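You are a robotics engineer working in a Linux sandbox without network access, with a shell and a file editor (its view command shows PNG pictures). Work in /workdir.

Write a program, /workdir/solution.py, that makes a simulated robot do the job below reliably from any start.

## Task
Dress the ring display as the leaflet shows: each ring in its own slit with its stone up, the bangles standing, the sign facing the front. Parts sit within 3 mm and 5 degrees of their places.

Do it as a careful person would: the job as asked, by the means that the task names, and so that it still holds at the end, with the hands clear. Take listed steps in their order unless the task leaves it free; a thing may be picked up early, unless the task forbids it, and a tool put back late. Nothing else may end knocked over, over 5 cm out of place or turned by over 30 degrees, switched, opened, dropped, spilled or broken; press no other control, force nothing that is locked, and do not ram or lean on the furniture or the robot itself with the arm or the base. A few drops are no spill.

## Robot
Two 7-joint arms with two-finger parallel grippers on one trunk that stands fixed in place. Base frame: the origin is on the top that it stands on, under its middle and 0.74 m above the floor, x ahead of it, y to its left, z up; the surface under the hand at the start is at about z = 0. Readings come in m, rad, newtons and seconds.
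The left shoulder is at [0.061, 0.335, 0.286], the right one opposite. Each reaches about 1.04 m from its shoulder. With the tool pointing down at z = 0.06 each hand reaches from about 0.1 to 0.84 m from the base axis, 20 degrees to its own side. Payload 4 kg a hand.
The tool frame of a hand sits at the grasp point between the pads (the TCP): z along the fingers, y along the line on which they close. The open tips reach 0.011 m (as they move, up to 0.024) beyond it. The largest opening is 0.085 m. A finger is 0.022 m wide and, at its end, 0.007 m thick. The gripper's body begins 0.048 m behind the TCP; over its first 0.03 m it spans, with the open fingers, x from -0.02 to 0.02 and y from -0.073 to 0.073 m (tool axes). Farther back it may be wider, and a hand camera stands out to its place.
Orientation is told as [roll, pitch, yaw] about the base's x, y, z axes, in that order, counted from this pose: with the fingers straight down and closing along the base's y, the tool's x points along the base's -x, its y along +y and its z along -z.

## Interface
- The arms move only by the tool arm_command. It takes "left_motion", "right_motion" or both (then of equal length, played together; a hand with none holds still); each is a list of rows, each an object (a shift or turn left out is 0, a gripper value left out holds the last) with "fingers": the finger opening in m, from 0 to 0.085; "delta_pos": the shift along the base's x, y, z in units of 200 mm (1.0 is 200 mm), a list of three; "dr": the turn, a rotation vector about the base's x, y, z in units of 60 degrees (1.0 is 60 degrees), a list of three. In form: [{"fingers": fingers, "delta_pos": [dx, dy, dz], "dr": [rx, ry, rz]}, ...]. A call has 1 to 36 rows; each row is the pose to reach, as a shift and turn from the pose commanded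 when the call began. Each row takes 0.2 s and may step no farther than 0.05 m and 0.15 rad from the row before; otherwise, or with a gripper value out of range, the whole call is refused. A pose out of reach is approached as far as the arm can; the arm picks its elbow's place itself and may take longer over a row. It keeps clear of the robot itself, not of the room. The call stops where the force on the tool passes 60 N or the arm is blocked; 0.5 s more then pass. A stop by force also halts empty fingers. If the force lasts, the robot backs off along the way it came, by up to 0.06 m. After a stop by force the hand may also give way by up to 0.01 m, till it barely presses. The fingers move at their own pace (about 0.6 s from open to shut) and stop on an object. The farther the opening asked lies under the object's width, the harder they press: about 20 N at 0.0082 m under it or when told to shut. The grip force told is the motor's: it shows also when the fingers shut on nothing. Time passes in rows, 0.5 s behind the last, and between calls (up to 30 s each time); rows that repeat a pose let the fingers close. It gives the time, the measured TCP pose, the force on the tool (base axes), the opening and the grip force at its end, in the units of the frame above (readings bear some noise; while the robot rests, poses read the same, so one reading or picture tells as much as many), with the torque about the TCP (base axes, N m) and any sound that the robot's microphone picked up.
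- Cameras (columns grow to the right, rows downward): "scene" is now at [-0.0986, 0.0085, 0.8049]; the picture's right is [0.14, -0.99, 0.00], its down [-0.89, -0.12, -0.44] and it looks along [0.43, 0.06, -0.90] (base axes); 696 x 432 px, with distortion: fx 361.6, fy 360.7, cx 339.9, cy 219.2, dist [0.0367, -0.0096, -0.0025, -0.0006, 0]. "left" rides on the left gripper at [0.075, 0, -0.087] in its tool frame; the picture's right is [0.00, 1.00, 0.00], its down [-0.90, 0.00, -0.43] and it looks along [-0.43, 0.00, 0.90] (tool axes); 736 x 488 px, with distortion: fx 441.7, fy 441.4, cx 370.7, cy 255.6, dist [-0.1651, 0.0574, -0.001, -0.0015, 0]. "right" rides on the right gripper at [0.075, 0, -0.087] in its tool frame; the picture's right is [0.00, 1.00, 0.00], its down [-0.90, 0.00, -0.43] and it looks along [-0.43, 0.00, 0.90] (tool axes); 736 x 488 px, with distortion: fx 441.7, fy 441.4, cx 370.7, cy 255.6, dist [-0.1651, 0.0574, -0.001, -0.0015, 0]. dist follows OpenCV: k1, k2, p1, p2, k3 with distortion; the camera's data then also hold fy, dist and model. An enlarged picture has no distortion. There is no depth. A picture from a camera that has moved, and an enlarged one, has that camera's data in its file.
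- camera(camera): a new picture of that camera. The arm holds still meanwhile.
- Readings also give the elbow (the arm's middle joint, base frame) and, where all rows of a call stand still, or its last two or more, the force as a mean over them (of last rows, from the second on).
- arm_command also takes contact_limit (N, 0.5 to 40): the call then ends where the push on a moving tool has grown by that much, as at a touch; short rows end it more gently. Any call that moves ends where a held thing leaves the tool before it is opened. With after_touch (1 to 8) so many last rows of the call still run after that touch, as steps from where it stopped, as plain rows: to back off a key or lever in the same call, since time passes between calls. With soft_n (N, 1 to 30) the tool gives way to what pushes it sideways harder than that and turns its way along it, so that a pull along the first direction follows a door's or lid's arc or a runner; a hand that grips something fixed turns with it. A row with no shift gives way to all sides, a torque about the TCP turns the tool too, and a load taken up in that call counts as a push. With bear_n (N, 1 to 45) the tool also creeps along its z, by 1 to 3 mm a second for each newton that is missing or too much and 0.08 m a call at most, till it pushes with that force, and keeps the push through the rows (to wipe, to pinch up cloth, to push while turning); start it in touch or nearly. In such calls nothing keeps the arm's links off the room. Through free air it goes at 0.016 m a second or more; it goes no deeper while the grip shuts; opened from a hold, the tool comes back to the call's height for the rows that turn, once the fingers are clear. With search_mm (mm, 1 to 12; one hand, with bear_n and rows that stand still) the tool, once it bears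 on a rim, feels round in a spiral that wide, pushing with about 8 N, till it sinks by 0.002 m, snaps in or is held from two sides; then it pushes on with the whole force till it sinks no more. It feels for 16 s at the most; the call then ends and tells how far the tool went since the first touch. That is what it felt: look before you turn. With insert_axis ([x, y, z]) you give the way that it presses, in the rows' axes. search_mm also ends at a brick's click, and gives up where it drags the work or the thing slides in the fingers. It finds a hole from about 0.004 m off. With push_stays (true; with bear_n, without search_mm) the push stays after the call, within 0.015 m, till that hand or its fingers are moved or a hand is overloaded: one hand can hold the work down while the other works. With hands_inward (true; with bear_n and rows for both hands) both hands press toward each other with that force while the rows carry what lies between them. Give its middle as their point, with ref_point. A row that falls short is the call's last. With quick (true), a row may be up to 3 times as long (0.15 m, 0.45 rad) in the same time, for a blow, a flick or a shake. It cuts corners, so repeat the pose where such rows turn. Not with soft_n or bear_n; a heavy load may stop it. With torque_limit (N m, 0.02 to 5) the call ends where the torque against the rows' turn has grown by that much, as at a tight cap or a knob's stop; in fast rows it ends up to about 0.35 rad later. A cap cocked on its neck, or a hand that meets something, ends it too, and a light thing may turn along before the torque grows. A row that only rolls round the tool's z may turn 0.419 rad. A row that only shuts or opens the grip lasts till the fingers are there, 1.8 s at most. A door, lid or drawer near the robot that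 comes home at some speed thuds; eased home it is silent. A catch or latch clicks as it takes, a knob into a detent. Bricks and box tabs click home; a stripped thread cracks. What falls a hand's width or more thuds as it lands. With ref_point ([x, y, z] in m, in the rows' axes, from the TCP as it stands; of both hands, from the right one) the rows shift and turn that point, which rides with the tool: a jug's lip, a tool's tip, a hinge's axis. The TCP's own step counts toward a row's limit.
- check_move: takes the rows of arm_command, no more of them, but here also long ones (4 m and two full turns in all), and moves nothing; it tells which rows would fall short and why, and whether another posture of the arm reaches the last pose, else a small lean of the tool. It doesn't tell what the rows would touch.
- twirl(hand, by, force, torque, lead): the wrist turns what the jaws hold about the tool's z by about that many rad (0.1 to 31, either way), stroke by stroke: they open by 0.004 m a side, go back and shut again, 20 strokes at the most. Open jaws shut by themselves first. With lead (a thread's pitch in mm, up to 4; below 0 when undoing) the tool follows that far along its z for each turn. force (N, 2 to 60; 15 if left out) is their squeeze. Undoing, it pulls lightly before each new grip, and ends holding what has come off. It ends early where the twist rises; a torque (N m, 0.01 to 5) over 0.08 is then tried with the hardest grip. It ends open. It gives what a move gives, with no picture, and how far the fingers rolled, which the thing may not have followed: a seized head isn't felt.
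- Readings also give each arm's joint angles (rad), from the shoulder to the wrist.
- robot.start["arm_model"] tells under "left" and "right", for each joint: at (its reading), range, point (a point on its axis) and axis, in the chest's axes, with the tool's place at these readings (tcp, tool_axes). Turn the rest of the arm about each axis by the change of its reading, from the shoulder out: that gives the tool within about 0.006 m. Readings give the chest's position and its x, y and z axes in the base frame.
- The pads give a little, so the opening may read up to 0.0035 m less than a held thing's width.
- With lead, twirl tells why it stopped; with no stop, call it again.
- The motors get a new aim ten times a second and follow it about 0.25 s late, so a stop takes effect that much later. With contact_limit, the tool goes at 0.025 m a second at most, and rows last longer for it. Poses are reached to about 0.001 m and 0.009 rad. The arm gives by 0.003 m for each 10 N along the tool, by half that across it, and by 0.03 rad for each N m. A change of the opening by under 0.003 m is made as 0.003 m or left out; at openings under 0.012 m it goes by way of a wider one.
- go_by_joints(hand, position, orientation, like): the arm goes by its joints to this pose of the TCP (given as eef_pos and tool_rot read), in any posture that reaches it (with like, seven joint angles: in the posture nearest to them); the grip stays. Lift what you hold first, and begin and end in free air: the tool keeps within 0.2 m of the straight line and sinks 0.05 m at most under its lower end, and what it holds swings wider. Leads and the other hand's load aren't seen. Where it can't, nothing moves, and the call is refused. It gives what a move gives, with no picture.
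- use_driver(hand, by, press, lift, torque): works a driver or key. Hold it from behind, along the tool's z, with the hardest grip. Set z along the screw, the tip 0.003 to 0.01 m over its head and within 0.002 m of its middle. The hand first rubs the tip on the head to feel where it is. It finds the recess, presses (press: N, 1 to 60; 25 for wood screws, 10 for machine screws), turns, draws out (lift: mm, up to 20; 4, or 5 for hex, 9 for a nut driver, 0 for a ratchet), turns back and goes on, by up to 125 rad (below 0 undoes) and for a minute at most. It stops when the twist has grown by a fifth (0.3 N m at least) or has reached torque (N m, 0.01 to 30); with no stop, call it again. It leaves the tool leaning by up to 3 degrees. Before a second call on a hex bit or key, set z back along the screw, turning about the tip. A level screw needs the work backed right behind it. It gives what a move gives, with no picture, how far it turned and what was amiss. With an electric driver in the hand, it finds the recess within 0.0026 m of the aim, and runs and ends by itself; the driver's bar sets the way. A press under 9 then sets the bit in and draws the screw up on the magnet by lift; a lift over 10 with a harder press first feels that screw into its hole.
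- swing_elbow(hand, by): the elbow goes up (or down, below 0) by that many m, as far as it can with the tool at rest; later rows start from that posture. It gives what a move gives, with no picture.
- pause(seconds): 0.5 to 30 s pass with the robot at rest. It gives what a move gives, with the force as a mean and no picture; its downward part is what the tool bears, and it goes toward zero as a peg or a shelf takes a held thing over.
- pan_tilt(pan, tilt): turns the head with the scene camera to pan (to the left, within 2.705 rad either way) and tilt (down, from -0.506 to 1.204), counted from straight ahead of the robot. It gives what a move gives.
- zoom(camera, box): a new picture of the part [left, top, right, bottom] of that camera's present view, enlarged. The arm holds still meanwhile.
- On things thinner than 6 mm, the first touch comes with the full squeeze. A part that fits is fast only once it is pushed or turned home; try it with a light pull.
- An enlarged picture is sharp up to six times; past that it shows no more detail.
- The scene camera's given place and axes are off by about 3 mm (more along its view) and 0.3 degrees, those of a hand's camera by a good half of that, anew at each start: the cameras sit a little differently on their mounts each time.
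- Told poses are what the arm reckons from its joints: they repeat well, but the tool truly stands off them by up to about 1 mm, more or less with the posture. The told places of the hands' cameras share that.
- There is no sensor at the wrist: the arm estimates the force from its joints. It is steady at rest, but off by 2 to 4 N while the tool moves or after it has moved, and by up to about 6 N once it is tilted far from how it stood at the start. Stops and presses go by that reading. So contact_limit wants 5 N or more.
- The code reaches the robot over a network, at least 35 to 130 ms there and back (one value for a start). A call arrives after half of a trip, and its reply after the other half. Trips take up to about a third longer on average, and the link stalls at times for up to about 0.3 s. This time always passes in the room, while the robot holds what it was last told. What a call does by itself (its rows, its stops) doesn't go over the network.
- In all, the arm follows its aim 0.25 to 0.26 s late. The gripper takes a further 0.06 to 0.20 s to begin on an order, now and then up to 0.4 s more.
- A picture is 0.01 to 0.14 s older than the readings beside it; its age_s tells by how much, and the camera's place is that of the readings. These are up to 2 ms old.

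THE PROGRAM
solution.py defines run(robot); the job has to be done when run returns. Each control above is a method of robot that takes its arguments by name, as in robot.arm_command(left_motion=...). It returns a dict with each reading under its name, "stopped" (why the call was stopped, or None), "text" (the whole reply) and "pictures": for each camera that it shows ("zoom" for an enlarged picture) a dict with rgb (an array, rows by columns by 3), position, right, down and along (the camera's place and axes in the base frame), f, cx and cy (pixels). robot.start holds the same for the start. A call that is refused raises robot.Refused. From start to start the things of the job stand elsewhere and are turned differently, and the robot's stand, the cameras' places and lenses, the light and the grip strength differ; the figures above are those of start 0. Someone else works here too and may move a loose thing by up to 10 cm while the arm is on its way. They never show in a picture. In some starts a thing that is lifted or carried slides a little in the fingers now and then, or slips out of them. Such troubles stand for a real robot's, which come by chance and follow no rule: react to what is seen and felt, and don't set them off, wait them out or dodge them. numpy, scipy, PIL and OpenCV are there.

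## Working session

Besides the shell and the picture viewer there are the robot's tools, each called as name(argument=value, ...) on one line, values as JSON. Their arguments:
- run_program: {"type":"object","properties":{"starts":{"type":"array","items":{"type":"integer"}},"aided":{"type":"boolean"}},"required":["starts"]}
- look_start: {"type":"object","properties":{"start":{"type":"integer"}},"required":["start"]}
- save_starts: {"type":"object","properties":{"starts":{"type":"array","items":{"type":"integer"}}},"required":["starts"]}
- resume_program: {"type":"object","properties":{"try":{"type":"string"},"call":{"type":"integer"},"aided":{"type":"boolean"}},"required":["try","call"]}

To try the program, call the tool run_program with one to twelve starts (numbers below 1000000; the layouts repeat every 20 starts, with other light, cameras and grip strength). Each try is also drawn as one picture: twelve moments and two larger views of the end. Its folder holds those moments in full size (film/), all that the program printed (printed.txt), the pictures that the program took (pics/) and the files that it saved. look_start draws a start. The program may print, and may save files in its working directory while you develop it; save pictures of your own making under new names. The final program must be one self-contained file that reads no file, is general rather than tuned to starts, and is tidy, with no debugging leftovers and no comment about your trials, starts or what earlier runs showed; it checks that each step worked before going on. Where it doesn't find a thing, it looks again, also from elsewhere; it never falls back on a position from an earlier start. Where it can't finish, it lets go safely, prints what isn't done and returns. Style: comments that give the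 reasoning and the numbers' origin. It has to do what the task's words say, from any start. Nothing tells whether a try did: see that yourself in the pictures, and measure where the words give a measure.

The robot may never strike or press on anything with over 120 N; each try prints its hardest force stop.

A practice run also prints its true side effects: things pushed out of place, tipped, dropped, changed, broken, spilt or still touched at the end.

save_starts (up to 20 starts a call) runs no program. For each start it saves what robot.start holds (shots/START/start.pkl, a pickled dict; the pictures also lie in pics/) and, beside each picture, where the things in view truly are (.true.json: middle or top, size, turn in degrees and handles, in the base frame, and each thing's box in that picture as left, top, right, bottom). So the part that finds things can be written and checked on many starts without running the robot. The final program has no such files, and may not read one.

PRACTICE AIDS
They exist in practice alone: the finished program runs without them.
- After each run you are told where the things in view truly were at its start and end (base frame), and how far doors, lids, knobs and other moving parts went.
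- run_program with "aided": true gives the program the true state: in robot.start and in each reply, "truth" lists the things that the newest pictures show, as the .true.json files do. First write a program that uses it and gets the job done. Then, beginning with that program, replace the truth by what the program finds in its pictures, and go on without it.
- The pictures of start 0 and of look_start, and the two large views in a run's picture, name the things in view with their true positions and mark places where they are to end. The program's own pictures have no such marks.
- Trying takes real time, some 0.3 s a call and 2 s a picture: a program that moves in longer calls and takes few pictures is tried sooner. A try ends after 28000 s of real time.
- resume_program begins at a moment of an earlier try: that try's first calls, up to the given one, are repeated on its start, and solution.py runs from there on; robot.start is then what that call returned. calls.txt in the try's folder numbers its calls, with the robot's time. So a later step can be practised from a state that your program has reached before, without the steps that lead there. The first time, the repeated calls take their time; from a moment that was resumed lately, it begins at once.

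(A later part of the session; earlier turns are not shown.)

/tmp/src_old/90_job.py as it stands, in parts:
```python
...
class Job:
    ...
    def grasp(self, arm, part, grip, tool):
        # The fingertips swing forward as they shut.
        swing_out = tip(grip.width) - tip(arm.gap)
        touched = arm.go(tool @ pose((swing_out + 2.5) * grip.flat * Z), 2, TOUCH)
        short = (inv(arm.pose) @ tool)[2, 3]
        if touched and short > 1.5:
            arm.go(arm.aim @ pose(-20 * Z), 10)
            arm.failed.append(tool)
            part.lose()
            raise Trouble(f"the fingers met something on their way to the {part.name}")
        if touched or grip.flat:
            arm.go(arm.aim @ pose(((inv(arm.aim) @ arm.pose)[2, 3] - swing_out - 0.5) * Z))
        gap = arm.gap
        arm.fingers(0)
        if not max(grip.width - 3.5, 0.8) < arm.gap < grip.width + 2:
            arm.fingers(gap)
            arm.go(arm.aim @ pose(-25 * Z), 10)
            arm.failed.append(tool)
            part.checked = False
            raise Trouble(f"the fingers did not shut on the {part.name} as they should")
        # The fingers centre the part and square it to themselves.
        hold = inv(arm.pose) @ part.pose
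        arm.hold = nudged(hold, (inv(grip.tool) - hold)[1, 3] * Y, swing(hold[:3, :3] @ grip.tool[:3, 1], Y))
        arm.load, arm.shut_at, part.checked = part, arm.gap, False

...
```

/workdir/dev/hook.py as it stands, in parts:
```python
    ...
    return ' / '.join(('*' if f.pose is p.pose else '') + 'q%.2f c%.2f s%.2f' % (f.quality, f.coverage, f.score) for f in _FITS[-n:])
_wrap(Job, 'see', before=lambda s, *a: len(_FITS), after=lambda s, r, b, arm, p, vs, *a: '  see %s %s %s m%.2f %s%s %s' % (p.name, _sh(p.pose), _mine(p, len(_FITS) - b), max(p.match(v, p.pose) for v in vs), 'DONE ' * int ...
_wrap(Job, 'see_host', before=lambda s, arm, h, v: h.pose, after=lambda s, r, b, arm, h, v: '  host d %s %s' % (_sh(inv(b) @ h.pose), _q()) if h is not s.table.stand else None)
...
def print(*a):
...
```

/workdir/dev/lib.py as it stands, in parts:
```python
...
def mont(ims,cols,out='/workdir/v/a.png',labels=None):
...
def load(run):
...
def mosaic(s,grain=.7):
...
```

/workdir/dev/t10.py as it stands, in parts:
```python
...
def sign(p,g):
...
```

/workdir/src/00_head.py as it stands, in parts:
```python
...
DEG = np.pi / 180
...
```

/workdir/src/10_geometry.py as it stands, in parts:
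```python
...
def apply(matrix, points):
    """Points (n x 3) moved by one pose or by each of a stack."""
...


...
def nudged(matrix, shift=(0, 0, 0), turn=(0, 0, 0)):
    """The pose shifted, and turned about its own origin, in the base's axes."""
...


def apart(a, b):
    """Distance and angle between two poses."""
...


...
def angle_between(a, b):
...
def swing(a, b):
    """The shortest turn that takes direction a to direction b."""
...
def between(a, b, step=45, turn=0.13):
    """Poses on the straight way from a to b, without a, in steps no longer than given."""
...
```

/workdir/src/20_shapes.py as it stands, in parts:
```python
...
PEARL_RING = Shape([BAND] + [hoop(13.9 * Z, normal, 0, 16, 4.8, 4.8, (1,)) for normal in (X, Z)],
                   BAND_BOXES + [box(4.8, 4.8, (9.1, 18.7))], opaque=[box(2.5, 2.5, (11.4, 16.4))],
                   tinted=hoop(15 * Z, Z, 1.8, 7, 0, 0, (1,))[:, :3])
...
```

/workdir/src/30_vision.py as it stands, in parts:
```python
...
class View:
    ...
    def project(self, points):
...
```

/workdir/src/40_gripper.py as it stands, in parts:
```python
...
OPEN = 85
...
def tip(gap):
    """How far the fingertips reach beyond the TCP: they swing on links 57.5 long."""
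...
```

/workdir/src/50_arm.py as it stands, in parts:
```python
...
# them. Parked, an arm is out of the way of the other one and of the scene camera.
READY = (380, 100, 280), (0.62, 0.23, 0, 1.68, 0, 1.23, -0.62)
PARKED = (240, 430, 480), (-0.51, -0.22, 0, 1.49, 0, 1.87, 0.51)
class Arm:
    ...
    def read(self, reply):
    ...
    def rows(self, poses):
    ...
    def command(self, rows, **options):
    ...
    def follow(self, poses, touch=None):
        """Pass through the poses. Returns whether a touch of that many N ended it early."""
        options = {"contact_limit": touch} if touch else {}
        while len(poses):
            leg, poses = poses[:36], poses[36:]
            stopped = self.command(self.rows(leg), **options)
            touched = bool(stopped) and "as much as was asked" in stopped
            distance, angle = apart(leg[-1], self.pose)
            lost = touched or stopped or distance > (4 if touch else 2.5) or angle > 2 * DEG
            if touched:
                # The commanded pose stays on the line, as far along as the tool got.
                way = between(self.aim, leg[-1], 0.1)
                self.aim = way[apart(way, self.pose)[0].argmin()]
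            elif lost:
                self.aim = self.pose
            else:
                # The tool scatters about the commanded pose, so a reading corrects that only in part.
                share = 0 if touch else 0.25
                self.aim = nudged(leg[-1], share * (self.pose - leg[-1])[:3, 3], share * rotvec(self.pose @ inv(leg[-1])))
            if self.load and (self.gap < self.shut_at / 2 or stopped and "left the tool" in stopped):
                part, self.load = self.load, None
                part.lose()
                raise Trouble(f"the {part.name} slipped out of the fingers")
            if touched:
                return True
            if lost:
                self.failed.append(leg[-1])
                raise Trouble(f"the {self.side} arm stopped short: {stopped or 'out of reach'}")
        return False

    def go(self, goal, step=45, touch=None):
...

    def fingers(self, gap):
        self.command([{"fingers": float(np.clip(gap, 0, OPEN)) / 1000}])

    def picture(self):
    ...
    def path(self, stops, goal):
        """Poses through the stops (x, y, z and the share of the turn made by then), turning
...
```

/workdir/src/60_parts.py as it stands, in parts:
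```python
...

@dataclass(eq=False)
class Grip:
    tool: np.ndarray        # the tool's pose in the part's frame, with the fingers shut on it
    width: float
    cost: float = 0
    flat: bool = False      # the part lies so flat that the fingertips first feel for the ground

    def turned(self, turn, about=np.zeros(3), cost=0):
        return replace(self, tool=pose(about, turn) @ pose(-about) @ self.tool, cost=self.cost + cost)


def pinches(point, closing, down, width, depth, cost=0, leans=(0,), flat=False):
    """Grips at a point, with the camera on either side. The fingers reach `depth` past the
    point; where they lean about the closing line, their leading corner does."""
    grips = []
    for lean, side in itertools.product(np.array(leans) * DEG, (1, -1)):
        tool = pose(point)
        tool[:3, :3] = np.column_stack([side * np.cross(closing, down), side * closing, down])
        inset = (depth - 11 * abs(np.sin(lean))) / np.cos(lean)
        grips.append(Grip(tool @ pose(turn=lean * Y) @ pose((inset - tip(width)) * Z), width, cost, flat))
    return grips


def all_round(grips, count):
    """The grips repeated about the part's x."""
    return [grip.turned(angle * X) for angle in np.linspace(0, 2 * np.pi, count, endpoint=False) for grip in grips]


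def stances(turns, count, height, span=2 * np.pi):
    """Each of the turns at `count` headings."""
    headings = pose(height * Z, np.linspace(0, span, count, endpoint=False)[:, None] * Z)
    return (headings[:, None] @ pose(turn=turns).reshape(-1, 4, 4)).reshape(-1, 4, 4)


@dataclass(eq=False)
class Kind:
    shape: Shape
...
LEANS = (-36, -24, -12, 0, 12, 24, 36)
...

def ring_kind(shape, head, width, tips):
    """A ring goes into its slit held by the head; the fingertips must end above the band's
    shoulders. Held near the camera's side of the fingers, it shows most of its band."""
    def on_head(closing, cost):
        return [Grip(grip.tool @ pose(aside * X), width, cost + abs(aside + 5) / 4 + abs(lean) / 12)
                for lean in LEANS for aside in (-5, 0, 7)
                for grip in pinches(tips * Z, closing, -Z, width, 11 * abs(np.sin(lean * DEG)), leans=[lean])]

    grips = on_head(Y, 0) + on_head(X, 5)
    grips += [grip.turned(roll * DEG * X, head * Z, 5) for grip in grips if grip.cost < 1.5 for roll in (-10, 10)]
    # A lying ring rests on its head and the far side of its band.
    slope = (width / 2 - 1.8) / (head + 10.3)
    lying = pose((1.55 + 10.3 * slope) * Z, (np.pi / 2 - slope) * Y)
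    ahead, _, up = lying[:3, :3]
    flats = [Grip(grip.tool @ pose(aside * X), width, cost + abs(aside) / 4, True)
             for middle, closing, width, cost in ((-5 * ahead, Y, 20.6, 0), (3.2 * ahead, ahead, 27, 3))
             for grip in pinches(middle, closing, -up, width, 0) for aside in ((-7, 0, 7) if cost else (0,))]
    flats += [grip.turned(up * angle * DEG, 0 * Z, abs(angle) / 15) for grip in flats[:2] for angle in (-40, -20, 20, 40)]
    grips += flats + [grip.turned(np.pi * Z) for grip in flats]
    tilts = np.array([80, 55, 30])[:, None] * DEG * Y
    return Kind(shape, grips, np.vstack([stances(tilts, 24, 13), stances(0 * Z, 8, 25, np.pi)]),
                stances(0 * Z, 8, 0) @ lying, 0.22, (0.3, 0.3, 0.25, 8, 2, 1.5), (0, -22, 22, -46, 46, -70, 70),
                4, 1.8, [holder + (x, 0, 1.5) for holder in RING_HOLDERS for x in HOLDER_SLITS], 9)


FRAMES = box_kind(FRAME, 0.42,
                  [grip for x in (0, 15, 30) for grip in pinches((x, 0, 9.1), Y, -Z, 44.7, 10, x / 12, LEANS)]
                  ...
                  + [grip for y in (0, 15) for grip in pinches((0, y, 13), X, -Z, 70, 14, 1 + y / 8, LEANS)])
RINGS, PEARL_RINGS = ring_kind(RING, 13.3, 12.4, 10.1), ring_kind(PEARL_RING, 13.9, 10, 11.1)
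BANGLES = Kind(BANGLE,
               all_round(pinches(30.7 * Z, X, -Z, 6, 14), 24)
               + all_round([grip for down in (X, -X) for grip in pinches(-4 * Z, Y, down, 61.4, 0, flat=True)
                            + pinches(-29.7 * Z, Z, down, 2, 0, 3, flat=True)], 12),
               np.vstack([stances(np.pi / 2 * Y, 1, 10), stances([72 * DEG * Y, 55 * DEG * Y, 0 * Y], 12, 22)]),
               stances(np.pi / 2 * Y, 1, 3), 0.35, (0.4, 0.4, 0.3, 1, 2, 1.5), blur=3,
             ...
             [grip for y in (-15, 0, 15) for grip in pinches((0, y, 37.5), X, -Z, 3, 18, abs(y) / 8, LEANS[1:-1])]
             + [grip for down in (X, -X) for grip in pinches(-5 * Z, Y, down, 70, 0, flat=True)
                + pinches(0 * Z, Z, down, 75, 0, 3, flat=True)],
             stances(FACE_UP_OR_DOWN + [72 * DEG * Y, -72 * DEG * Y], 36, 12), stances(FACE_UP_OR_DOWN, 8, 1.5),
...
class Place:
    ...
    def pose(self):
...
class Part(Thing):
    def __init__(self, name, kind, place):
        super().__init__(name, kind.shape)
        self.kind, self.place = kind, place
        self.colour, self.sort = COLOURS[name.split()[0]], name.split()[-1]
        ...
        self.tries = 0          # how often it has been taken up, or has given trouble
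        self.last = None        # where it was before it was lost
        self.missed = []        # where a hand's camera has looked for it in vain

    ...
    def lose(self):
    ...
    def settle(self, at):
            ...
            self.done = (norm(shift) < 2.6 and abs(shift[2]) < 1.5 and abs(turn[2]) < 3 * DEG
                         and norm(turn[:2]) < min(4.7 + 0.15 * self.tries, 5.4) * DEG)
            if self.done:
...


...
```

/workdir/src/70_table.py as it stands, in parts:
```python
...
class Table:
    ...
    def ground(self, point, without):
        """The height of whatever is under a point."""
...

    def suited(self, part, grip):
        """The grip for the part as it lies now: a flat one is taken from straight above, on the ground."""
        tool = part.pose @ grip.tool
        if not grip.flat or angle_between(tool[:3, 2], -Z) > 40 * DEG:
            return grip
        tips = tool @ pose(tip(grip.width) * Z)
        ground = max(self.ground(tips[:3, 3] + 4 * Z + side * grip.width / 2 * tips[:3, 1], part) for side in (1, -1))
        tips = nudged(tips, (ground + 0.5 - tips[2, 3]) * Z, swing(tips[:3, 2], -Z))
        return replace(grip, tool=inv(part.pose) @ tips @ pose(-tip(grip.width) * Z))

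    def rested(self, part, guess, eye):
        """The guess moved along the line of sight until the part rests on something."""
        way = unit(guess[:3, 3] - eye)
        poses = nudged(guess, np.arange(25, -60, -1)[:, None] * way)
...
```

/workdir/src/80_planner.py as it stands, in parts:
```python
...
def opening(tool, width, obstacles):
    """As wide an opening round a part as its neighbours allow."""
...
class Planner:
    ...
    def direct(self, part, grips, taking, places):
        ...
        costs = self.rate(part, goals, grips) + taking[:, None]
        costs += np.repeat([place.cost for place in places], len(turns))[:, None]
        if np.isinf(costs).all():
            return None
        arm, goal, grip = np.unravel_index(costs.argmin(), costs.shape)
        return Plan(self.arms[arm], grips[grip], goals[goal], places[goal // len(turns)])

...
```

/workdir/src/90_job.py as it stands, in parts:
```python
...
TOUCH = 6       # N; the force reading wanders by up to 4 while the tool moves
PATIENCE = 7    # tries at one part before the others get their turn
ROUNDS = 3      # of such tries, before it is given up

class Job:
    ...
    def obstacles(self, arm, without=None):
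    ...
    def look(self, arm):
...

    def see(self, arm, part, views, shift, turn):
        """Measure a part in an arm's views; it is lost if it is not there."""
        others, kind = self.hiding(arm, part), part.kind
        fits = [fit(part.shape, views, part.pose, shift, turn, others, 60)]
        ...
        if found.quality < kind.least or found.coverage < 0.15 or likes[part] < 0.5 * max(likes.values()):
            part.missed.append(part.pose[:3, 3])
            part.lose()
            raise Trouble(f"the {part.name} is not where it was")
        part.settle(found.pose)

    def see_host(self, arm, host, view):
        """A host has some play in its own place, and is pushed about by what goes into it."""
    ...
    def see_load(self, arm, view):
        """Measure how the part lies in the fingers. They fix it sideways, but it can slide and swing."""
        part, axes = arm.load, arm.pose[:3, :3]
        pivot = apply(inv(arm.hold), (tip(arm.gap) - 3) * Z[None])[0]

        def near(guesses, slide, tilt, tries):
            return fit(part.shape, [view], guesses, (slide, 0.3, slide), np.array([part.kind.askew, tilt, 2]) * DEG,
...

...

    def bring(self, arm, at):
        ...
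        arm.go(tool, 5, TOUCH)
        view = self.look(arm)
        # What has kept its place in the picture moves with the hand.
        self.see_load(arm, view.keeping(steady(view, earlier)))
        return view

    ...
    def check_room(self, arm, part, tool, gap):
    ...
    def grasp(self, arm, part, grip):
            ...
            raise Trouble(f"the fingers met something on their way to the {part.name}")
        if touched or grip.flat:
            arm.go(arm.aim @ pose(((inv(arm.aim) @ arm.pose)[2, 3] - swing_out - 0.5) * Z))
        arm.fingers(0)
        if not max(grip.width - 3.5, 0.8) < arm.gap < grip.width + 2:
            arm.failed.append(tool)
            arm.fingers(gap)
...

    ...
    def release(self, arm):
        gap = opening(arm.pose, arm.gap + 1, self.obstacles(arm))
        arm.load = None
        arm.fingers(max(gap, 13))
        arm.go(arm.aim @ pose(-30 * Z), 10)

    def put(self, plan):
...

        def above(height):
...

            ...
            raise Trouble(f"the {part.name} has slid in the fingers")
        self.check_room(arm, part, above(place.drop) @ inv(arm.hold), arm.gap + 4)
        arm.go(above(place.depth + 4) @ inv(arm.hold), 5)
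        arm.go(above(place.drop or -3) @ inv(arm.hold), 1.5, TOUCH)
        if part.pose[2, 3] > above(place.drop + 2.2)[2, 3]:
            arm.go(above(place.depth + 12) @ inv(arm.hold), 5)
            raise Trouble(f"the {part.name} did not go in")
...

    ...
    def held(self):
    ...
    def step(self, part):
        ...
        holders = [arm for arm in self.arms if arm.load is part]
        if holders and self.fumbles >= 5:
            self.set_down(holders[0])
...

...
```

```bash
cd /workdir && python - <<'E'
import re
def sub(f,a,b,n=1):
    s=open('src/'+f).read(); assert s.count(a)>=1,(f,a); assert n==0 or s.count(a)==n,(f,a,s.count(a)); open('src/'+f,'w').write(s.replace(a,b))
open('dev/ed.py','w').write('''def sub(f,a,b,n=1):
    import glob
    f=glob.glob('/workdir/src/'+f+'*')[0]; s=open(f).read(); assert s.count(a)>=1,(f,a); assert n==0 or s.count(a)==n,(f,a,s.count(a)); open(f,'w').write(s.replace(a,b))
''')
import sys; sys.path.insert(0,'dev'); from ed import sub
sub('50','READY = (380, 100, 280), (0.62, 0.23, 0, 1.68, 0, 1.23, -0.62)','READY = (380, 220, 280), (0.33, 0.1, 0, 1.83, 0, 1.21, -0.33)')
sub('50','''            leg, poses = poses[:36], poses[36:]
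            stopped = self.command(self.rows(leg), **options)
''','''            leg, poses = poses[:36], poses[36:]
            stopped = self.command(self.rows(leg), **options)
            if stopped and "left the tool" in stopped and not self.load:
                # The robot tells of a slip that the shut fingers have shown already.
                self.aim = self.pose
                return self.follow(np.vstack([between(self.aim, leg[0]), leg[1:], poses]), touch)
''')
sub('50','''    def fingers(self, gap):
        self.command([{"fingers": float(np.clip(gap, 0, OPEN)) / 1000}])
''','''    def trim(self, goal, touch):
        """At long reach the arm stops short by more than its usual scatter; make up for that."""
        if apart(goal, self.pose)[0] > 0.8:
            self.aim = nudged(self.aim, (self.pose - self.aim)[:3, 3])
            self.go(goal, 2, touch)

    def fingers(self, *gaps):
        self.command([{"fingers": float(np.clip(gap, 0, OPEN)) / 1000} for gap in gaps])
''')
sub('60','ring_kind(PEARL_RING, 13.9, 10, 11.1)','ring_kind(PEARL_RING, 13.9, 10, 10.6)')
sub('60','min(4.7 + 0.15 * self.tries, 5.4)','min(4.1 + 0.2 * self.tries, 5.2)')
sub('80','''        costs += np.repeat([place.cost for place in places], len(turns))[:, None]
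''','''        costs += np.repeat([place.cost for place in places], len(turns))[:, None]
        # A bangle keeps the side up that it came with, if that is easy.
        costs += np.minimum(angle_between(goals[:, :3, 2], Z) / (4 * DEG), 3)[:, None]
''')
sub('90','''        if touched or grip.flat:
            arm.go(arm.aim @ pose(((inv(arm.aim) @ arm.pose)[2, 3] - swing_out - 0.5) * Z))
''','''        if touched or grip.flat:
            arm.go(arm.aim @ pose(((inv(arm.aim) @ arm.pose)[2, 3] - swing_out - 0.5) * Z))
        else:
            arm.trim(tool, TOUCH)
''')
sub('90','''        gap = opening(arm.pose, arm.gap + 1, self.obstacles(arm))
        arm.load = None
        arm.fingers(max(gap, 13))
''','''        """Open by the least step first: while the part settles, the fingers keep it from toppling."""
        gap = opening(arm.pose, arm.gap + 1, self.obstacles(arm))
        arm.load = None
        arm.fingers(*[arm.gap + 3.4] * 5, max(gap, 13))
''')
sub('90','''        self.check_room(arm, part, above(place.drop) @ inv(arm.hold), arm.gap + 4)
        arm.go(above(place.depth + 4) @ inv(arm.hold), 5)
        arm.go(above(place.drop or -3) @ inv(arm.hold), 1.5, TOUCH)
        if part.pose[2, 3] > above(place.drop + 2.2)[2, 3]:
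''','''        gap = arm.gap
        self.check_room(arm, part, above(place.drop) @ inv(arm.hold), gap + 4)
        arm.go(above(place.depth + 4) @ inv(arm.hold), 5)
        arm.go(above(place.drop or -3) @ inv(arm.hold), 1.5, TOUCH)
        # Halfway in, a part is sure to be in its slot. A ring that slides changes the opening.
        if part.pose[2, 3] > above((place.drop + place.depth) / 2)[2, 3] or abs(arm.gap - gap) > 0.15:
''')
sub('90','''        view = self.look(arm)
        self.see_host(arm, place.host, view)
        self.see(arm, part, [view], 1.2, 3 * DEG)
''','''        view = self.look(arm)
        self.see_host(arm, place.host, view)
        self.see(arm, part, [view], 1.2, 3 * DEG, final=False)
''')
sub('90','''    def see(self, arm, part, views, shift, turn):
        """Measure a part in an arm's views; it is lost if it is not there."""
''','''    def see(self, arm, part, views, shift, turn, final=True):
        """Measure a part in an arm's views. If it is not there and the look is final, it is lost."""
''')
sub('90','''            part.missed.append(part.pose[:3, 3])
            part.lose()
''','''            if final and part not in self.held():
                part.missed.append(part.pose[:3, 3])
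                part.lose()
''')
sub('90','''        part, axes = arm.load, arm.pose[:3, :3]
''','''        part, axes = arm.load, arm.pose[:3, :3]
        if part.kind is BANGLES and arm.gap < 10:
            return  # Edge on it shows too little; and being round, it finds its own way into the slot.
''')
sub('90','PATIENCE = 7 ','PATIENCE = 12')
sub('90','ROUNDS = 3 ','ROUNDS = 2 ')
sub('90','self.fumbles >= 5','self.fumbles >= 4')
E
sed -i 's/self, arm, part, views, shift, turn, final=True/self, arm, part, views, shift, turn, final=True/' src/90_job.py; sed -i 's/after=lambda s, r, b, arm, p, vs, \*a:/after=lambda s, r, b, arm, p, vs, *a, **k:/; s/_wrap(Job, .see., before=lambda s, \*a:/_wrap(Job, "see", before=lambda s, *a, **k:/' dev/hook.py; cat dev/t18.py; cat dev/t26.py; cat dev/t15.py; ls shots shots/4 shots/4/pics
```

```text
from lib import *
def fake(s):
    L=load(f'010_start{s}'); Zs=[r for n,k,r in L if n=='zoom']; sc=[r for n,k,r in L if n=='camera' and k['camera']=='scene'][0]; q=Zs[1:]+Zs[:1]
    return types.SimpleNamespace(start=L[0][2],pan_tilt=lambda **k:0,camera=lambda **k:sc,zoom=lambda **k:q.pop(0))
eul=lambda T:np.r_[T[:3,3],Rotation.from_matrix(T[:3,:3]).as_euler('xyz',True)].round().astype(int)
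def dry(J,parts=None,quiet=False):
  for p in parts or J.table.parts:
    out=[]
    for it in range(5):
        t=time.time()
        try: pl=J.planner.plan(p)
        except Trouble as e: out.append('NONE'); break
        a=pl.arm; out.append(f'{a.side} w{pl.grip.width:.0f} c{pl.grip.cost:.1f} {eul(p.pose@pl.grip.tool@DOWN)} {eul(pl.goal@pl.grip.tool@DOWN)} %.1fs'%(time.time()-t)+(' HANDOVER' if pl.next_grip else '' if pl.place is p.place else ' REFUGE'))
        a.load=None; p.pose=pl.goal
        if pl.next_grip: o=J.other(a); o.load=p; o.hold=inv(pl.next_grip.tool); o.gap=pl.next_grip.width
        else: p.pose=nudged(pl.goal,-pl.place.drop*Z)
        for b in J.arms: b.parked=b is not a
        if pl.place is p.place: p.done=True; break
    for a in J.arms: a.load=None
    if not quiet or len(out)>1 or out[0]=='NONE': print('  ',p.name,'\n       '.join(out))
if __name__=='__main__':
  for s in map(int,sys.argv[1:]):
    J=Job(fake(s)); J.table.survey(); print(s); dry(J,quiet=s!=24)
from t18 import *
for s,n in ((24,'pink ring'),(34,'green ring')):
    J=Job(fake(s)); J.table.survey(); p=[p for p in J.table.parts if p.name==n][0]; print(eul(p.pose),eul(inv(J.table.stand.pose)@p.pose))
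    pickle.dump([q.pose for q in J.table.things()],open(f'world{s}.pkl','wb'))
    O=J.table.obstacles(p)
    for g in p.kind.grips:
        T=p.pose@g.tool; lean=angle_between(T[:3,2],-Z)/DEG
        if lean<45:
            hb=placed_boxes(T@pose(-2*Z),hand_boxes(g.width+4)); c=[clearance(hb[None],o[None],5)[0] for o in O]; k=np.argmin(c)
            print(g.width,g.cost,eul(T@DOWN),[a.effort(T[None])[0].round(1) for a in J.arms],'%.1f'%c[k],O[k][[0,4]].round().ravel(),np.argmin([clearance(h[None,None],O,5)[0] for h in hb]))
from lib import *
def fake(s):
    L=load(f'010_start{s}'); Zs=[r for n,k,r in L if n=='zoom']; sc=[r for n,k,r in L if n=='camera' and k['camera']=='scene'][0]; q=Zs[1:]+Zs[:1]
    return types.SimpleNamespace(pan_tilt=lambda **k:0,camera=lambda **k:sc,zoom=lambda **k:q.pop(0))
w=Table.weigh; log={}
def weigh(self,part,*a):
    r=w(self,part,*a); log.setdefault(part,[]).append((r[0],r[1].pose)); return r
Table.weigh=weigh
for s in map(int,sys.argv[1:]) if sys.argv[1:] else SH:
    t=time.time(); T=Table(fake(s)); T.survey(); tr=json.load(open(f'/workdir/shots/{s%20}/pics/000_scene.true.json'))['things']
    print(s,show(T.stand.pose),T.white,'t %.1f'%(time.time()-t)); R=[]
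    for p in T.parts:
        if p.pose is None: R.append(p.name+' LOST'); continue
        key={'frame':'frame','pad':'ring pad','block':'block','sign':'sign'}.get(p.name,p.name.split()[0]+' ')
        c=apply(p.pose,p.shape.bounds.mean(0)[None])[0]; b=min([x for x in tr if key in x['name'] and(key!='red ' or x['name'][:3]=='red')] or [dict(centre=c/1000,tilt=-1)],key=lambda x:norm(np.array(x['centre'])*1000-c))
        ev=max(e for e,P in log[p] if norm(P[:3,3]-p.pose[:3,3])<8); alt=max([e for e,P in log[p] if all(norm(P[:3,3]-q.pose[:3,3])>8 for q in T.parts if q.pose is not None and (q is p or q.name==p.name))]+[-1])
        R.append('%s %s tilt %.0f/%d ev %.2f/%.2f'%(p.name,(c-np.array(b['centre'])*1000).round().astype(int),angle_between(p.pose[:3,2],Z)/DEG,b['tilt'],ev,alt))
    print('   ','; '.join(R))
    for p in T.parts:
        if p.pose is None:
            for e,P in log[p]: print('%.2f'%e,show(P),T.vacant(p,P))
            print([x for x in tr if 'pad' in x['name']])
shots:
0
1
10
11
12
13
14
15
16
17
18
19
2
3
4
5
6
7
8
9

shots/4:
pics
start.pkl

shots/4/pics:
000_left.json
000_left.png
000_left.true.json
000_right.json
000_right.png
000_right.true.json
000_scene.json
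000_scene.png
000_scene.true.json
```

```bash
cd /workdir/dev && python t26.py 2>&1 | tail -90; python - <<'E'
import json
for s in (4,5,14):
    tr=json.load(open(f'/workdir/shots/{s}/pics/000_scene.true.json'))['things']
    print(s,[(x['name'],x['centre'],x['yaw'],x['tilt']) for x in tr if 'cocktail' in x['name'] and x['tilt']>10])
print([x['name'] for x in tr])
E
```

```text
[ 157 -306    3    2   83   76] [-115 -204  -21    2   83   76]
20.6 0.0 [ 156 -309   28    0    3   74] [np.float64(0.1), np.float64(inf)] -12.4 [  60. -330.  172.   48.   24.  172.] 16
20.6 0.0 [ 156 -309   28    0   -3 -106] [np.float64(5.8), np.float64(inf)] -10.1 [  60. -330.  172.   36.   36.  172.] 11
27 4.75 [ 165 -303   27   -3    0  -16] [np.float64(0.6), np.float64(inf)] -21.3 [  60. -330.  172.   48.   24.  172.] 16
27 3.0 [ 158 -301   27   -3    0  -16] [np.float64(0.6), np.float64(inf)] -23.1 [  60. -330.  172.   36.   36.  172.] 16
27 4.75 [ 151 -299   27   -3    0  -16] [np.float64(0.6), np.float64(inf)] -29.7 [  60. -330.  172.   36.   36.  172.] 16
27 4.75 [ 151 -299   27    3    0  164] [np.float64(0.3), np.float64(inf)] -1.6 [  60. -330.  172.   36.   36.  172.] 14
27 3.0 [ 158 -301   27    3    0  164] [np.float64(0.3), np.float64(inf)] -2.8 [ 291. -101.    4.  120.  350.    4.] 6
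27 4.75 [ 165 -303   27    3    0  164] [np.float64(0.3), np.float64(inf)] -4.4 [ 291. -101.    4.  120.  350.    4.] 6
20.6 2.6666666666666665 [ 153 -307   28   -2    3   34] [np.float64(0.3), np.float64(inf)] -36.2 [  60. -330.  172.   48.   24.  172.] 15
20.6 1.3333333333333333 [ 154 -308   28   -1    3   54] [np.float64(0.2), np.float64(inf)] -34.7 [  60. -330.  172.   48.   24.  172.] 16
20.6 1.3333333333333333 [ 158 -309   28    1    3   94] [np.float64(0.0), np.float64(inf)] -17.7 [  60. -330.  172.   48.   24.  172.] 5
20.6 2.6666666666666665 [ 159 -309   28    2    2  115] [np.float64(0.1), np.float64(inf)] -18.0 [  60. -330.  172.   48.   24.  172.] 5
20.6 2.6666666666666665 [ 153 -307   28    2   -3 -146] [np.float64(0.6), np.float64(inf)] -11.9 [  60. -330.  172.   48.   24.  172.] 14
20.6 1.3333333333333333 [ 154 -308   28    1   -3 -126] [np.float64(1.3), np.float64(inf)] -3.1 [ 291. -101.    4.  120.  350.    4.] 0
20.6 1.3333333333333333 [ 158 -309   28   -1   -3  -86] [np.float64(inf), np.float64(inf)] -17.7 [  60. -330.  172.   48.   24.  172.] 11
20.6 2.6666666666666665 [ 159 -309   28   -2   -2  -65] [np.float64(inf), np.float64(inf)] -18.0 [  60. -330.  172.   48.   24.  172.] 11
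[ 300 -200   19   19   34   24] [  31 -199   -5   19   34   24]
12.4 3.0 [ 312 -206   50   16   -1   13] [np.float64(1.6), np.float64(4.2)] -3.7 [ 332. -205.   44.    3.   31.   13.] 8
12.4 4.25 [ 307 -207   50   16   -1   13] [np.float64(1.5), np.float64(4.8)] -1.6 [ 351. -205.   17.   38.   30.    9.] 6
12.4 6.0 [ 300 -209   50   16   -1   13] [np.float64(1.4), np.float64(5.6)] -0.6 [ 351. -205.   17.   38.   30.    9.] 6
12.4 2.0 [ 317 -205   49   16   11   16] [np.float64(3.3), np.float64(5.2)] -12.1 [ 332. -205.   44.    3.   23.   23.] 8
12.4 3.25 [ 312 -206   50   16   11   16] [np.float64(3.2), np.float64(5.1)] -7.3 [ 332. -205.   44.    3.   23.   23.] 9
12.4 5.0 [ 305 -208   51   16   11   16] [np.float64(3.0), np.float64(5.0)] -1.4 [ 351. -205.   17.   38.   30.    9.] 6
12.4 1.0 [ 321 -203   47   17   22   20] [np.float64(5.1), np.float64(inf)] -16.8 [ 332. -205.   44.    3.   23.   23.] 8
12.4 2.25 [ 317 -204   48   17   22   20] [np.float64(5.0), np.float64(inf)] -16.8 [ 332. -205.   44.    3.   23.   23.] 8
12.4 4.0 [ 311 -207   51   17   22   20] [np.float64(4.8), np.float64(inf)] -10.5 [ 332. -205.   44.    3.   23.   23.] 8
12.4 0.0 [ 325 -201   43   19   34   24] [np.float64(inf), np.float64(inf)] -17.8 [ 332. -205.   44.    3.   31.   13.] 7
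12.4 0.0 [ 317 -204   49  -19  -34 -156] [np.float64(6.5), np.float64(0.1)] -16.0 [ 332. -205.   44.    3.   23.   23.] 2
12.4 1.25 [ 321 -203   46   19   34   24] [np.float64(inf), np.float64(inf)] -15.9 [ 332. -205.   44.    3.   23.   23.] 8
12.4 1.25 [ 321 -203   46  -19  -34 -156] [np.float64(inf), np.float64(0.1)] -15.9 [ 332. -205.   44.    3.   23.   23.] 2
12.4 3.0 [ 316 -205   50   19   34   24] [np.float64(6.7), np.float64(inf)] -16.0 [ 332. -205.   44.    3.   23.   23.] 8
12.4 3.0 [ 326 -200   42  -19  -34 -156] [np.float64(inf), np.float64(0.1)] -18.6 [ 332. -205.   44.    3.   31.   13.] 0
12.4 1.0 [ 312 -206   50  -17  -22 -160] [np.float64(4.7), np.float64(0.1)] -12.4 [ 332. -205.   44.    3.   23.   23.] 2
12.4 2.25 [ 317 -204   48  -17  -22 -160] [np.float64(4.8), np.float64(0.1)] -16.8 [ 332. -205.   44.    3.   23.   23.] 2
12.4 4.0 [ 323 -202   46  -17  -22 -160] [np.float64(5.0), np.float64(0.1)] -16.8 [ 332. -205.   44.    3.   23.   23.] 2
12.4 2.0 [ 307 -207   51  -16  -11 -164] [np.float64(2.9), np.float64(0.2)] -3.1 [ 332. -205.   44.    3.   23.   23.] 3
12.4 3.25 [ 312 -206   50  -16  -11 -164] [np.float64(3.0), np.float64(0.2)] -7.3 [ 332. -205.   44.    3.   23.   23.] 3
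12.4 5.0 [ 319 -204   49  -16  -11 -164] [np.float64(3.2), np.float64(0.1)] -14.1 [ 332. -205.   44.    3.   23.   23.] 2
12.4 3.0 [ 302 -208   50  -16    1 -167] [np.float64(1.3), np.float64(5.0)] -1.6 [ 351. -205.   17.   38.   30.    9.] 0
12.4 4.25 [ 307 -207   50  -16    1 -167] [np.float64(1.4), np.float64(4.4)] -1.6 [ 351. -205.   17.   38.   30.    9.] 0
12.4 6.0 [ 314 -206   50  -16    1 -167] [np.float64(1.6), np.float64(3.5)] -4.1 [ 332. -205.   44.    3.   23.   23.] 2
12.4 8.0 [ 318 -193   47  -35  -14  -57] [np.float64(0.6), np.float64(0.4)] -13.8 [ 332. -205.   44.    3.   23.   23.] 1
12.4 9.25 [ 315 -189   46  -35  -14  -57] [np.float64(0.6), np.float64(0.4)] -13.0 [ 332. -205.   44.    3.   31.   13.] 1
12.4 11.0 [ 311 -183   45  -35  -14  -57] [np.float64(0.6), np.float64(0.4)] -10.9 [ 332. -205.   44.    3.   31.   13.] 2
12.4 7.0 [ 320 -198   47  -34   -4  -63] [np.float64(2.6), np.float64(0.4)] -14.9 [ 332. -205.   44.    3.   31.   13.] 0
12.4 8.25 [ 317 -193   47  -34   -4  -63] [np.float64(2.5), np.float64(0.4)] -14.0 [ 332. -205.   44.    3.   23.   23.] 1
12.4 10.0 [ 314 -187   47  -34   -4  -63] [np.float64(2.3), np.float64(0.4)] -13.0 [ 332. -205.   44.    3.   31.   13.] 1
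12.4 6.0 [ 321 -203   46  -34    6  -70] [np.float64(5.0), np.float64(0.5)] -16.5 [ 332. -205.   44.    3.   23.   23.] 0
12.4 6.0 [ 321 -203   46   38  -25   95] [np.float64(inf), np.float64(0.3)] -26.0 [ 370. -205.   44.    3.   13.   31.] 10
12.4 7.25 [ 320 -198   47  -34    6  -70] [np.float64(4.9), np.float64(0.5)] -16.2 [ 370. -205.   44.    3.   23.   23.] 4
12.4 7.25 [ 322 -207   44   38  -25   95] [np.float64(inf), np.float64(0.3)] -25.8 [ 370. -205.   44.    3.   13.   31.] 10
12.4 9.0 [ 317 -191   48  -34    6  -70] [np.float64(4.7), np.float64(0.5)] -12.5 [ 332. -205.   44.    3.   31.   13.] 0
12.4 9.0 [ 322 -214   41   38  -25   95] [np.float64(inf), np.float64(0.3)] -23.3 [ 370. -205.   44.    3.   23.   23.] 10
12.4 5.0 [ 322 -207   45  -35   16  -77] [np.float64(inf), np.float64(0.6)] -24.0 [ 370. -205.   44.    3.   13.   31.] 4
12.4 5.0 [ 320 -198   47   35  -16  103] [np.float64(5.9), np.float64(0.4)] -19.7 [ 370. -205.   44.    3.   13.   31.] 10
12.4 6.25 [ 321 -203   46  -35   16  -77] [np.float64(inf), np.float64(0.6)] -23.9 [ 370. -205.   44.    3.   13.   31.] 4
12.4 6.25 [ 321 -203   46   35  -16  103] [np.float64(inf), np.float64(0.4)] -23.9 [ 370. -205.   44.    3.   13.   31.] 10
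12.4 8.0 [ 319 -196   48  -35   16  -77] [np.float64(6.7), np.float64(0.6)] -17.9 [ 370. -205.   44.    3.   13.   31.] 4
12.4 8.0 [ 322 -209   44   35  -16  103] [np.float64(inf), np.float64(0.4)] -24.0 [ 370. -205.   44.    3.   13.   31.] 10
12.4 6.0 [ 322 -212   42  -38   25  -85] [np.float64(inf), np.float64(0.6)] -24.4 [ 370. -205.   44.    3.   13.   31.] 4
12.4 6.0 [ 318 -193   48   34   -6  110] [np.float64(0.2), np.float64(0.4)] -13.9 [ 332. -205.   44.    3.   23.   23.] 7
12.4 7.25 [ 322 -207   44  -38   25  -85] [np.float64(inf), np.float64(0.6)] -25.8 [ 370. -205.   44.    3.   13.   31.] 4
12.4 7.25 [ 320 -198   47   34   -6  110] [np.float64(0.2), np.float64(0.4)] -16.2 [ 370. -205.   44.    3.   23.   23.] 10
12.4 9.0 [ 321 -201   47  -38   25  -85] [np.float64(inf), np.float64(0.6)] -26.0 [ 370. -205.   44.    3.   13.   31.] 4
12.4 9.0 [ 322 -204   46   34   -6  110] [np.float64(0.2), np.float64(0.4)] -17.2 [ 332. -205.   44.    3.   23.   23.] 6
12.4 7.0 [ 315 -189   47   34    4  117] [np.float64(0.2), np.float64(0.5)] -13.0 [ 332. -205.   44.    3.   31.   13.] 7
12.4 8.25 [ 317 -193   47   34    4  117] [np.float64(0.2), np.float64(0.5)] -14.0 [ 332. -205.   44.    3.   23.   23.] 7
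12.4 10.0 [ 321 -199   48   34    4  117] [np.float64(0.2), np.float64(0.5)] -15.8 [ 332. -205.   44.    3.   31.   13.] 6
12.4 8.0 [ 312 -185   45   35   14  123] [np.float64(0.3), np.float64(0.6)] -11.1 [ 332. -205.   44.    3.   31.   13.] 8
12.4 9.25 [ 315 -189   46   35   14  123] [np.float64(0.3), np.float64(0.6)] -13.0 [ 332. -205.   44.    3.   31.   13.] 7
12.4 11.0 [ 319 -194   48   35   14  123] [np.float64(0.3), np.float64(0.6)] -14.7 [ 332. -205.   44.    3.   23.   23.] 7
12.4 6.0 [ 320 -199   47    8   22   22] [np.float64(0.6), np.float64(inf)] -13.3 [ 332. -205.   44.    3.   13.   31.] 8
12.4 6.0 [ 322 -206   45   26   23   18] [np.float64(inf), np.float64(5.0)] -15.9 [ 332. -205.   44.    3.   13.   31.] 2
12.4 5.0 [ 324 -198   44    9   34   24] [np.float64(0.6), np.float64(inf)] -18.8 [ 332. -205.   44.    3.   23.   23.] 7
12.4 5.0 [ 325 -204   42   29   34   24] [np.float64(inf), np.float64(6.3)] -16.5 [ 332. -205.   44.    3.   31.   13.] 7
12.4 5.0 [ 316 -201   50   -9  -34 -156] [np.float64(0.3), np.float64(0.0)] -13.4 [ 332. -205.   44.    3.   13.   31.] 2
12.4 5.0 [ 318 -208   48  -29  -34 -156] [np.float64(inf), np.float64(0.1)] -15.9 [ 332. -205.   44.    3.   13.   31.] 8
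12.4 6.25 [ 320 -199   47    9   34   24] [np.float64(0.6), np.float64(inf)] -15.0 [ 332. -205.   44.    3.   23.   23.] 7
12.4 6.25 [ 322 -206   45   29   34   24] [np.float64(inf), np.float64(6.3)] -15.9 [ 332. -205.   44.    3.   13.   31.] 2
12.4 6.25 [ 320 -199   47   -9  -34 -156] [np.float64(0.3), np.float64(0.0)] -15.0 [ 332. -205.   44.    3.   23.   23.] 1
12.4 6.25 [ 322 -206   45  -29  -34 -156] [np.float64(inf), np.float64(0.1)] -15.9 [ 332. -205.   44.    3.   13.   31.] 8
12.4 6.0 [ 311 -203   51   -8  -22 -158] [np.float64(0.4), np.float64(0.0)] -12.5 [ 332. -205.   44.    3.   23.   23.] 2
12.4 6.0 [ 313 -209   49  -26  -23 -162] [np.float64(inf), np.float64(0.2)] -10.6 [ 332. -205.   44.    3.   23.   23.] 2
4 [('pink cocktail ring', [0.154, -0.301, 0.004], 165.0, 80)]
5 [('blue cocktail ring', [0.19, -0.319, 0.013], -131.0, 80)]
14 [('green cocktail ring', [0.301, -0.2, 0.021], -76.0, 32)]
['empty ring frame', 'slotted ring pad', 'empty ring frame', 'slotted ring pad', 'white pearl cocktail ring', 'pink cocktail ring', 'red cocktail ring', 'orange cocktail ring', 'blue cocktail ring', 'green cocktail ring', 'purple cocktail ring', 'black cocktail ring', 'slotted bangle block', 'round gold display bangle', 'round silver display bangle', 'new season sign']
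```

```bash
cd /workdir/dev && python - <<'E'
from lib import *
ims=[]
for s,c in ((24,(157,-306)),(25,(190,-319)),(34,(300,-200))):
    v,_,_=mosaic(s,.35); u=v.project(np.array([[*c,15.]]))[0].astype(int)
    im=v.rgb[max(u[1]-260,0):u[1]+260,u[0]-260:u[0]+260,::-1]; ims.append(np.ascontiguousarray(im))
im=cv2.imread('/workdir/shots/4/pics/000_scene.png'); ims.append(im[:,200:])
mont(ims,2)
E
```

```text
(no output)
```

View /workdir/v/a.png

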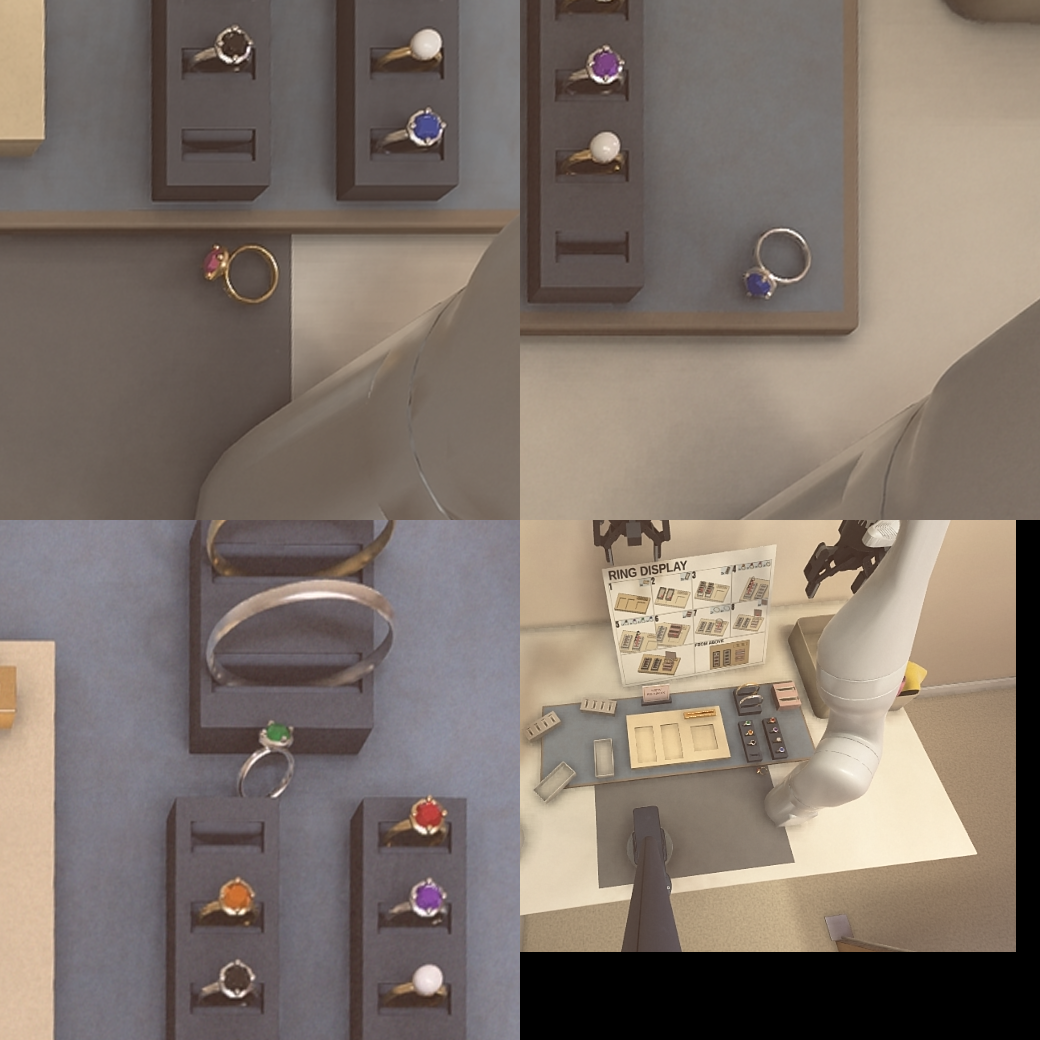

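```bash
cd /workdir && python - <<'E'
import sys; sys.path.insert(0,'dev'); from ed import sub
s=open('src/60_parts.py').read()
a=s.index('@dataclass(eq=False)\nclass Grip'); b=s.index('def all_round')
s=s[:a]+'''@dataclass(eq=False)
class Grip:
    tool: np.ndarray        # the tool's pose in the part's frame, with the fingers shut on it
    width: float
    cost: float = 0
    sole: np.ndarray = None     # for a part that lies flat: where the fingertips meet the ground, in the tool frame

    @property
    def flat(self):
        return self.sole is not None

    def turned(self, turn, about=np.zeros(3), cost=0):
        return replace(self, tool=pose(about, turn) @ pose(-about) @ self.tool, cost=self.cost + cost)


def pinches(point, closing, down, width, depth, cost=0, leans=(0,)):
    """Grips at a point, with the camera on either side. The fingers reach `depth` past the
    point; where they lean about the closing line, their leading corner does."""
    grips = []
    for lean, side in itertools.product(np.array(leans) * DEG, (1, -1)):
        tool = pose(point)
        tool[:3, :3] = np.column_stack([side * np.cross(closing, down), side * closing, down])
        inset = (depth - 11 * abs(np.sin(lean))) / np.cos(lean)
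        grips.append(Grip(tool @ pose(turn=lean * Y) @ pose((inset - tip(width)) * Z), width, cost))
    return grips


def flat_pinches(point, closing, down, width, cost=0):
    """Grips with the fingertips on the ground. Where the hand leans, they stand on a rounded corner."""
    soles = {lean: pose((-6.5 * np.sign(lean), 0, tip(width) - 4.5), -lean * DEG * Y) @ pose(4.5 * Z)
             for lean in (0, -15, 15, -30, 30)}
    return [Grip(grip.tool @ soles[0] @ inv(sole), width, cost + abs(lean) / 5, sole)
            for lean, sole in soles.items() for grip in pinches(point, closing, down, width, 0)]


'''+s[b:]
a=s.index('def ring_kind'); b=s.index('    tilts = np.array([80')
s=s[:a]+'''def ring_kind(shape, head, width, tips):
    """A ring goes into its slit held by the head; the fingertips must end above the band's
    shoulders. Held near the camera's side of the fingers, it shows most of its band."""
    def on_head(closing, pivot, leans, cost):
        return [replace(grip, tool=grip.tool @ pose(aside * X)).turned(
                    lean * DEG * closing, pivot * Z, cost + abs(aside + 5) / 4 + abs(lean) / 12)
                for grip in pinches(tips * Z, closing, -Z, width, 0) for lean in leans for aside in (-5, 0, 7)]

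    # Across the band's plane the fingers cannot meet the shoulders, however far they lean.
    heads = on_head(Y, tips, LEANS, 0) + on_head(X, head, range(-84, 85, 12), 5)
    # The head is round, so in a tight corner the fingers may also take it askew.
    grips = [grip.turned((roll * DEG, 0, yaw * DEG), head * Z, abs(roll) / 2 + abs(yaw) / 3)
             for grip in heads for roll in (0, -10, 10, -20, 20) for yaw in (0, -25, 25)]
    # A lying ring rests on its head and the far side of its band. It is taken across the band, which
    # leaves the head free for the other hand; else end to end or by the head, to lay it in the open.
    slope = (width / 2 - 1.8) / (head + 10.3)
    lying = pose((1.55 + 10.3 * slope) * Z, (np.pi / 2 - slope) * Y)
    ahead, _, up = lying[:3, :3]
    flats = [grip.turned(angle * DEG * up, middle, abs(angle) / 15)
             for middle, offset, closing, span, cost, angles in (
                 (0 * Z, -5 * ahead, Y, 20.6, 0, (0, -20, 20, -40, 40)),
                 *[(3.2 * ahead, aside * Y, ahead, 27, 3 + abs(aside) / 4, (0, -15, 15)) for aside in (-6, 0, 6)],
                 (head * Z, 7 * ahead, Y, width, 4, (0, -25, 25)))
             for grip in flat_pinches(middle + offset, closing, -up, span, cost) for angle in angles]
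    grips += flats + [grip.turned(np.pi * Z) for grip in flats]
'''+s[b:]
open('src/60_parts.py','w').write(s)
sub('60','''[grip for down in (X, -X) for grip in pinches(-4 * Z, Y, down, 61.4, 0, flat=True)
                            + pinches(-29.7 * Z, Z, down, 2, 0, 3, flat=True)]''','''[grip for down in (X, -X) for grip in flat_pinches(-4 * Z, Y, down, 61.4)
                            + flat_pinches(-29.7 * Z, Z, down, 2, 3)]''')
sub('60','''pinches(-5 * Z, Y, down, 70, 0, flat=True)
                + pinches(0 * Z, Z, down, 75, 0, 3, flat=True)]''','''flat_pinches(-5 * Z, Y, down, 70)
                + flat_pinches(0 * Z, Z, down, 75, 3)]''')
sub('60','''        self.last = None ''','''        self.daring = 0         # mm of the room round the hand that are given up, for want of any better grip
        self.last = None ''')
s=open('src/70_table.py').read()
a=s.index('    def suited'); b=s.index('    def rested')
s=s[:a]+'''    def suited(self, part, grip):
        """The grip for the part as it lies now: a flat one stands square on the ground."""
        if not grip.flat:
            return grip
        sole = part.pose @ grip.tool @ grip.sole
        if angle_between(sole[:3, 2], -Z) > 40 * DEG:
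            return replace(grip, cost=np.inf)
        fingers = apply(sole, np.outer((1, -1), (0, grip.width / 2 + 4, 0)))
        down = max(max(self.ground(finger + 4 * Z, part) for finger in fingers) + 0.5 - sole[2, 3], -7)
        sole = nudged(sole, down * Z, swing(sole[:3, 2], -Z))
        return replace(grip, tool=inv(part.pose) @ sole @ inv(grip.sole), cost=grip.cost if down < 1 else np.inf)

'''+s[b:]
open('src/70_table.py','w').write(s)
E
grep -n "suited" src/*
```

```text
src/70_table.py:176:    def suited(self, part, grip):
src/80_planner.py:53:            grips = [self.table.suited(part, grip) for grip in part.kind.grips]
src/90_job.py:209:            tool = part.pose @ self.table.suited(part, grip).tool
src/90_job.py:215:        return self.table.suited(part, grip)
```

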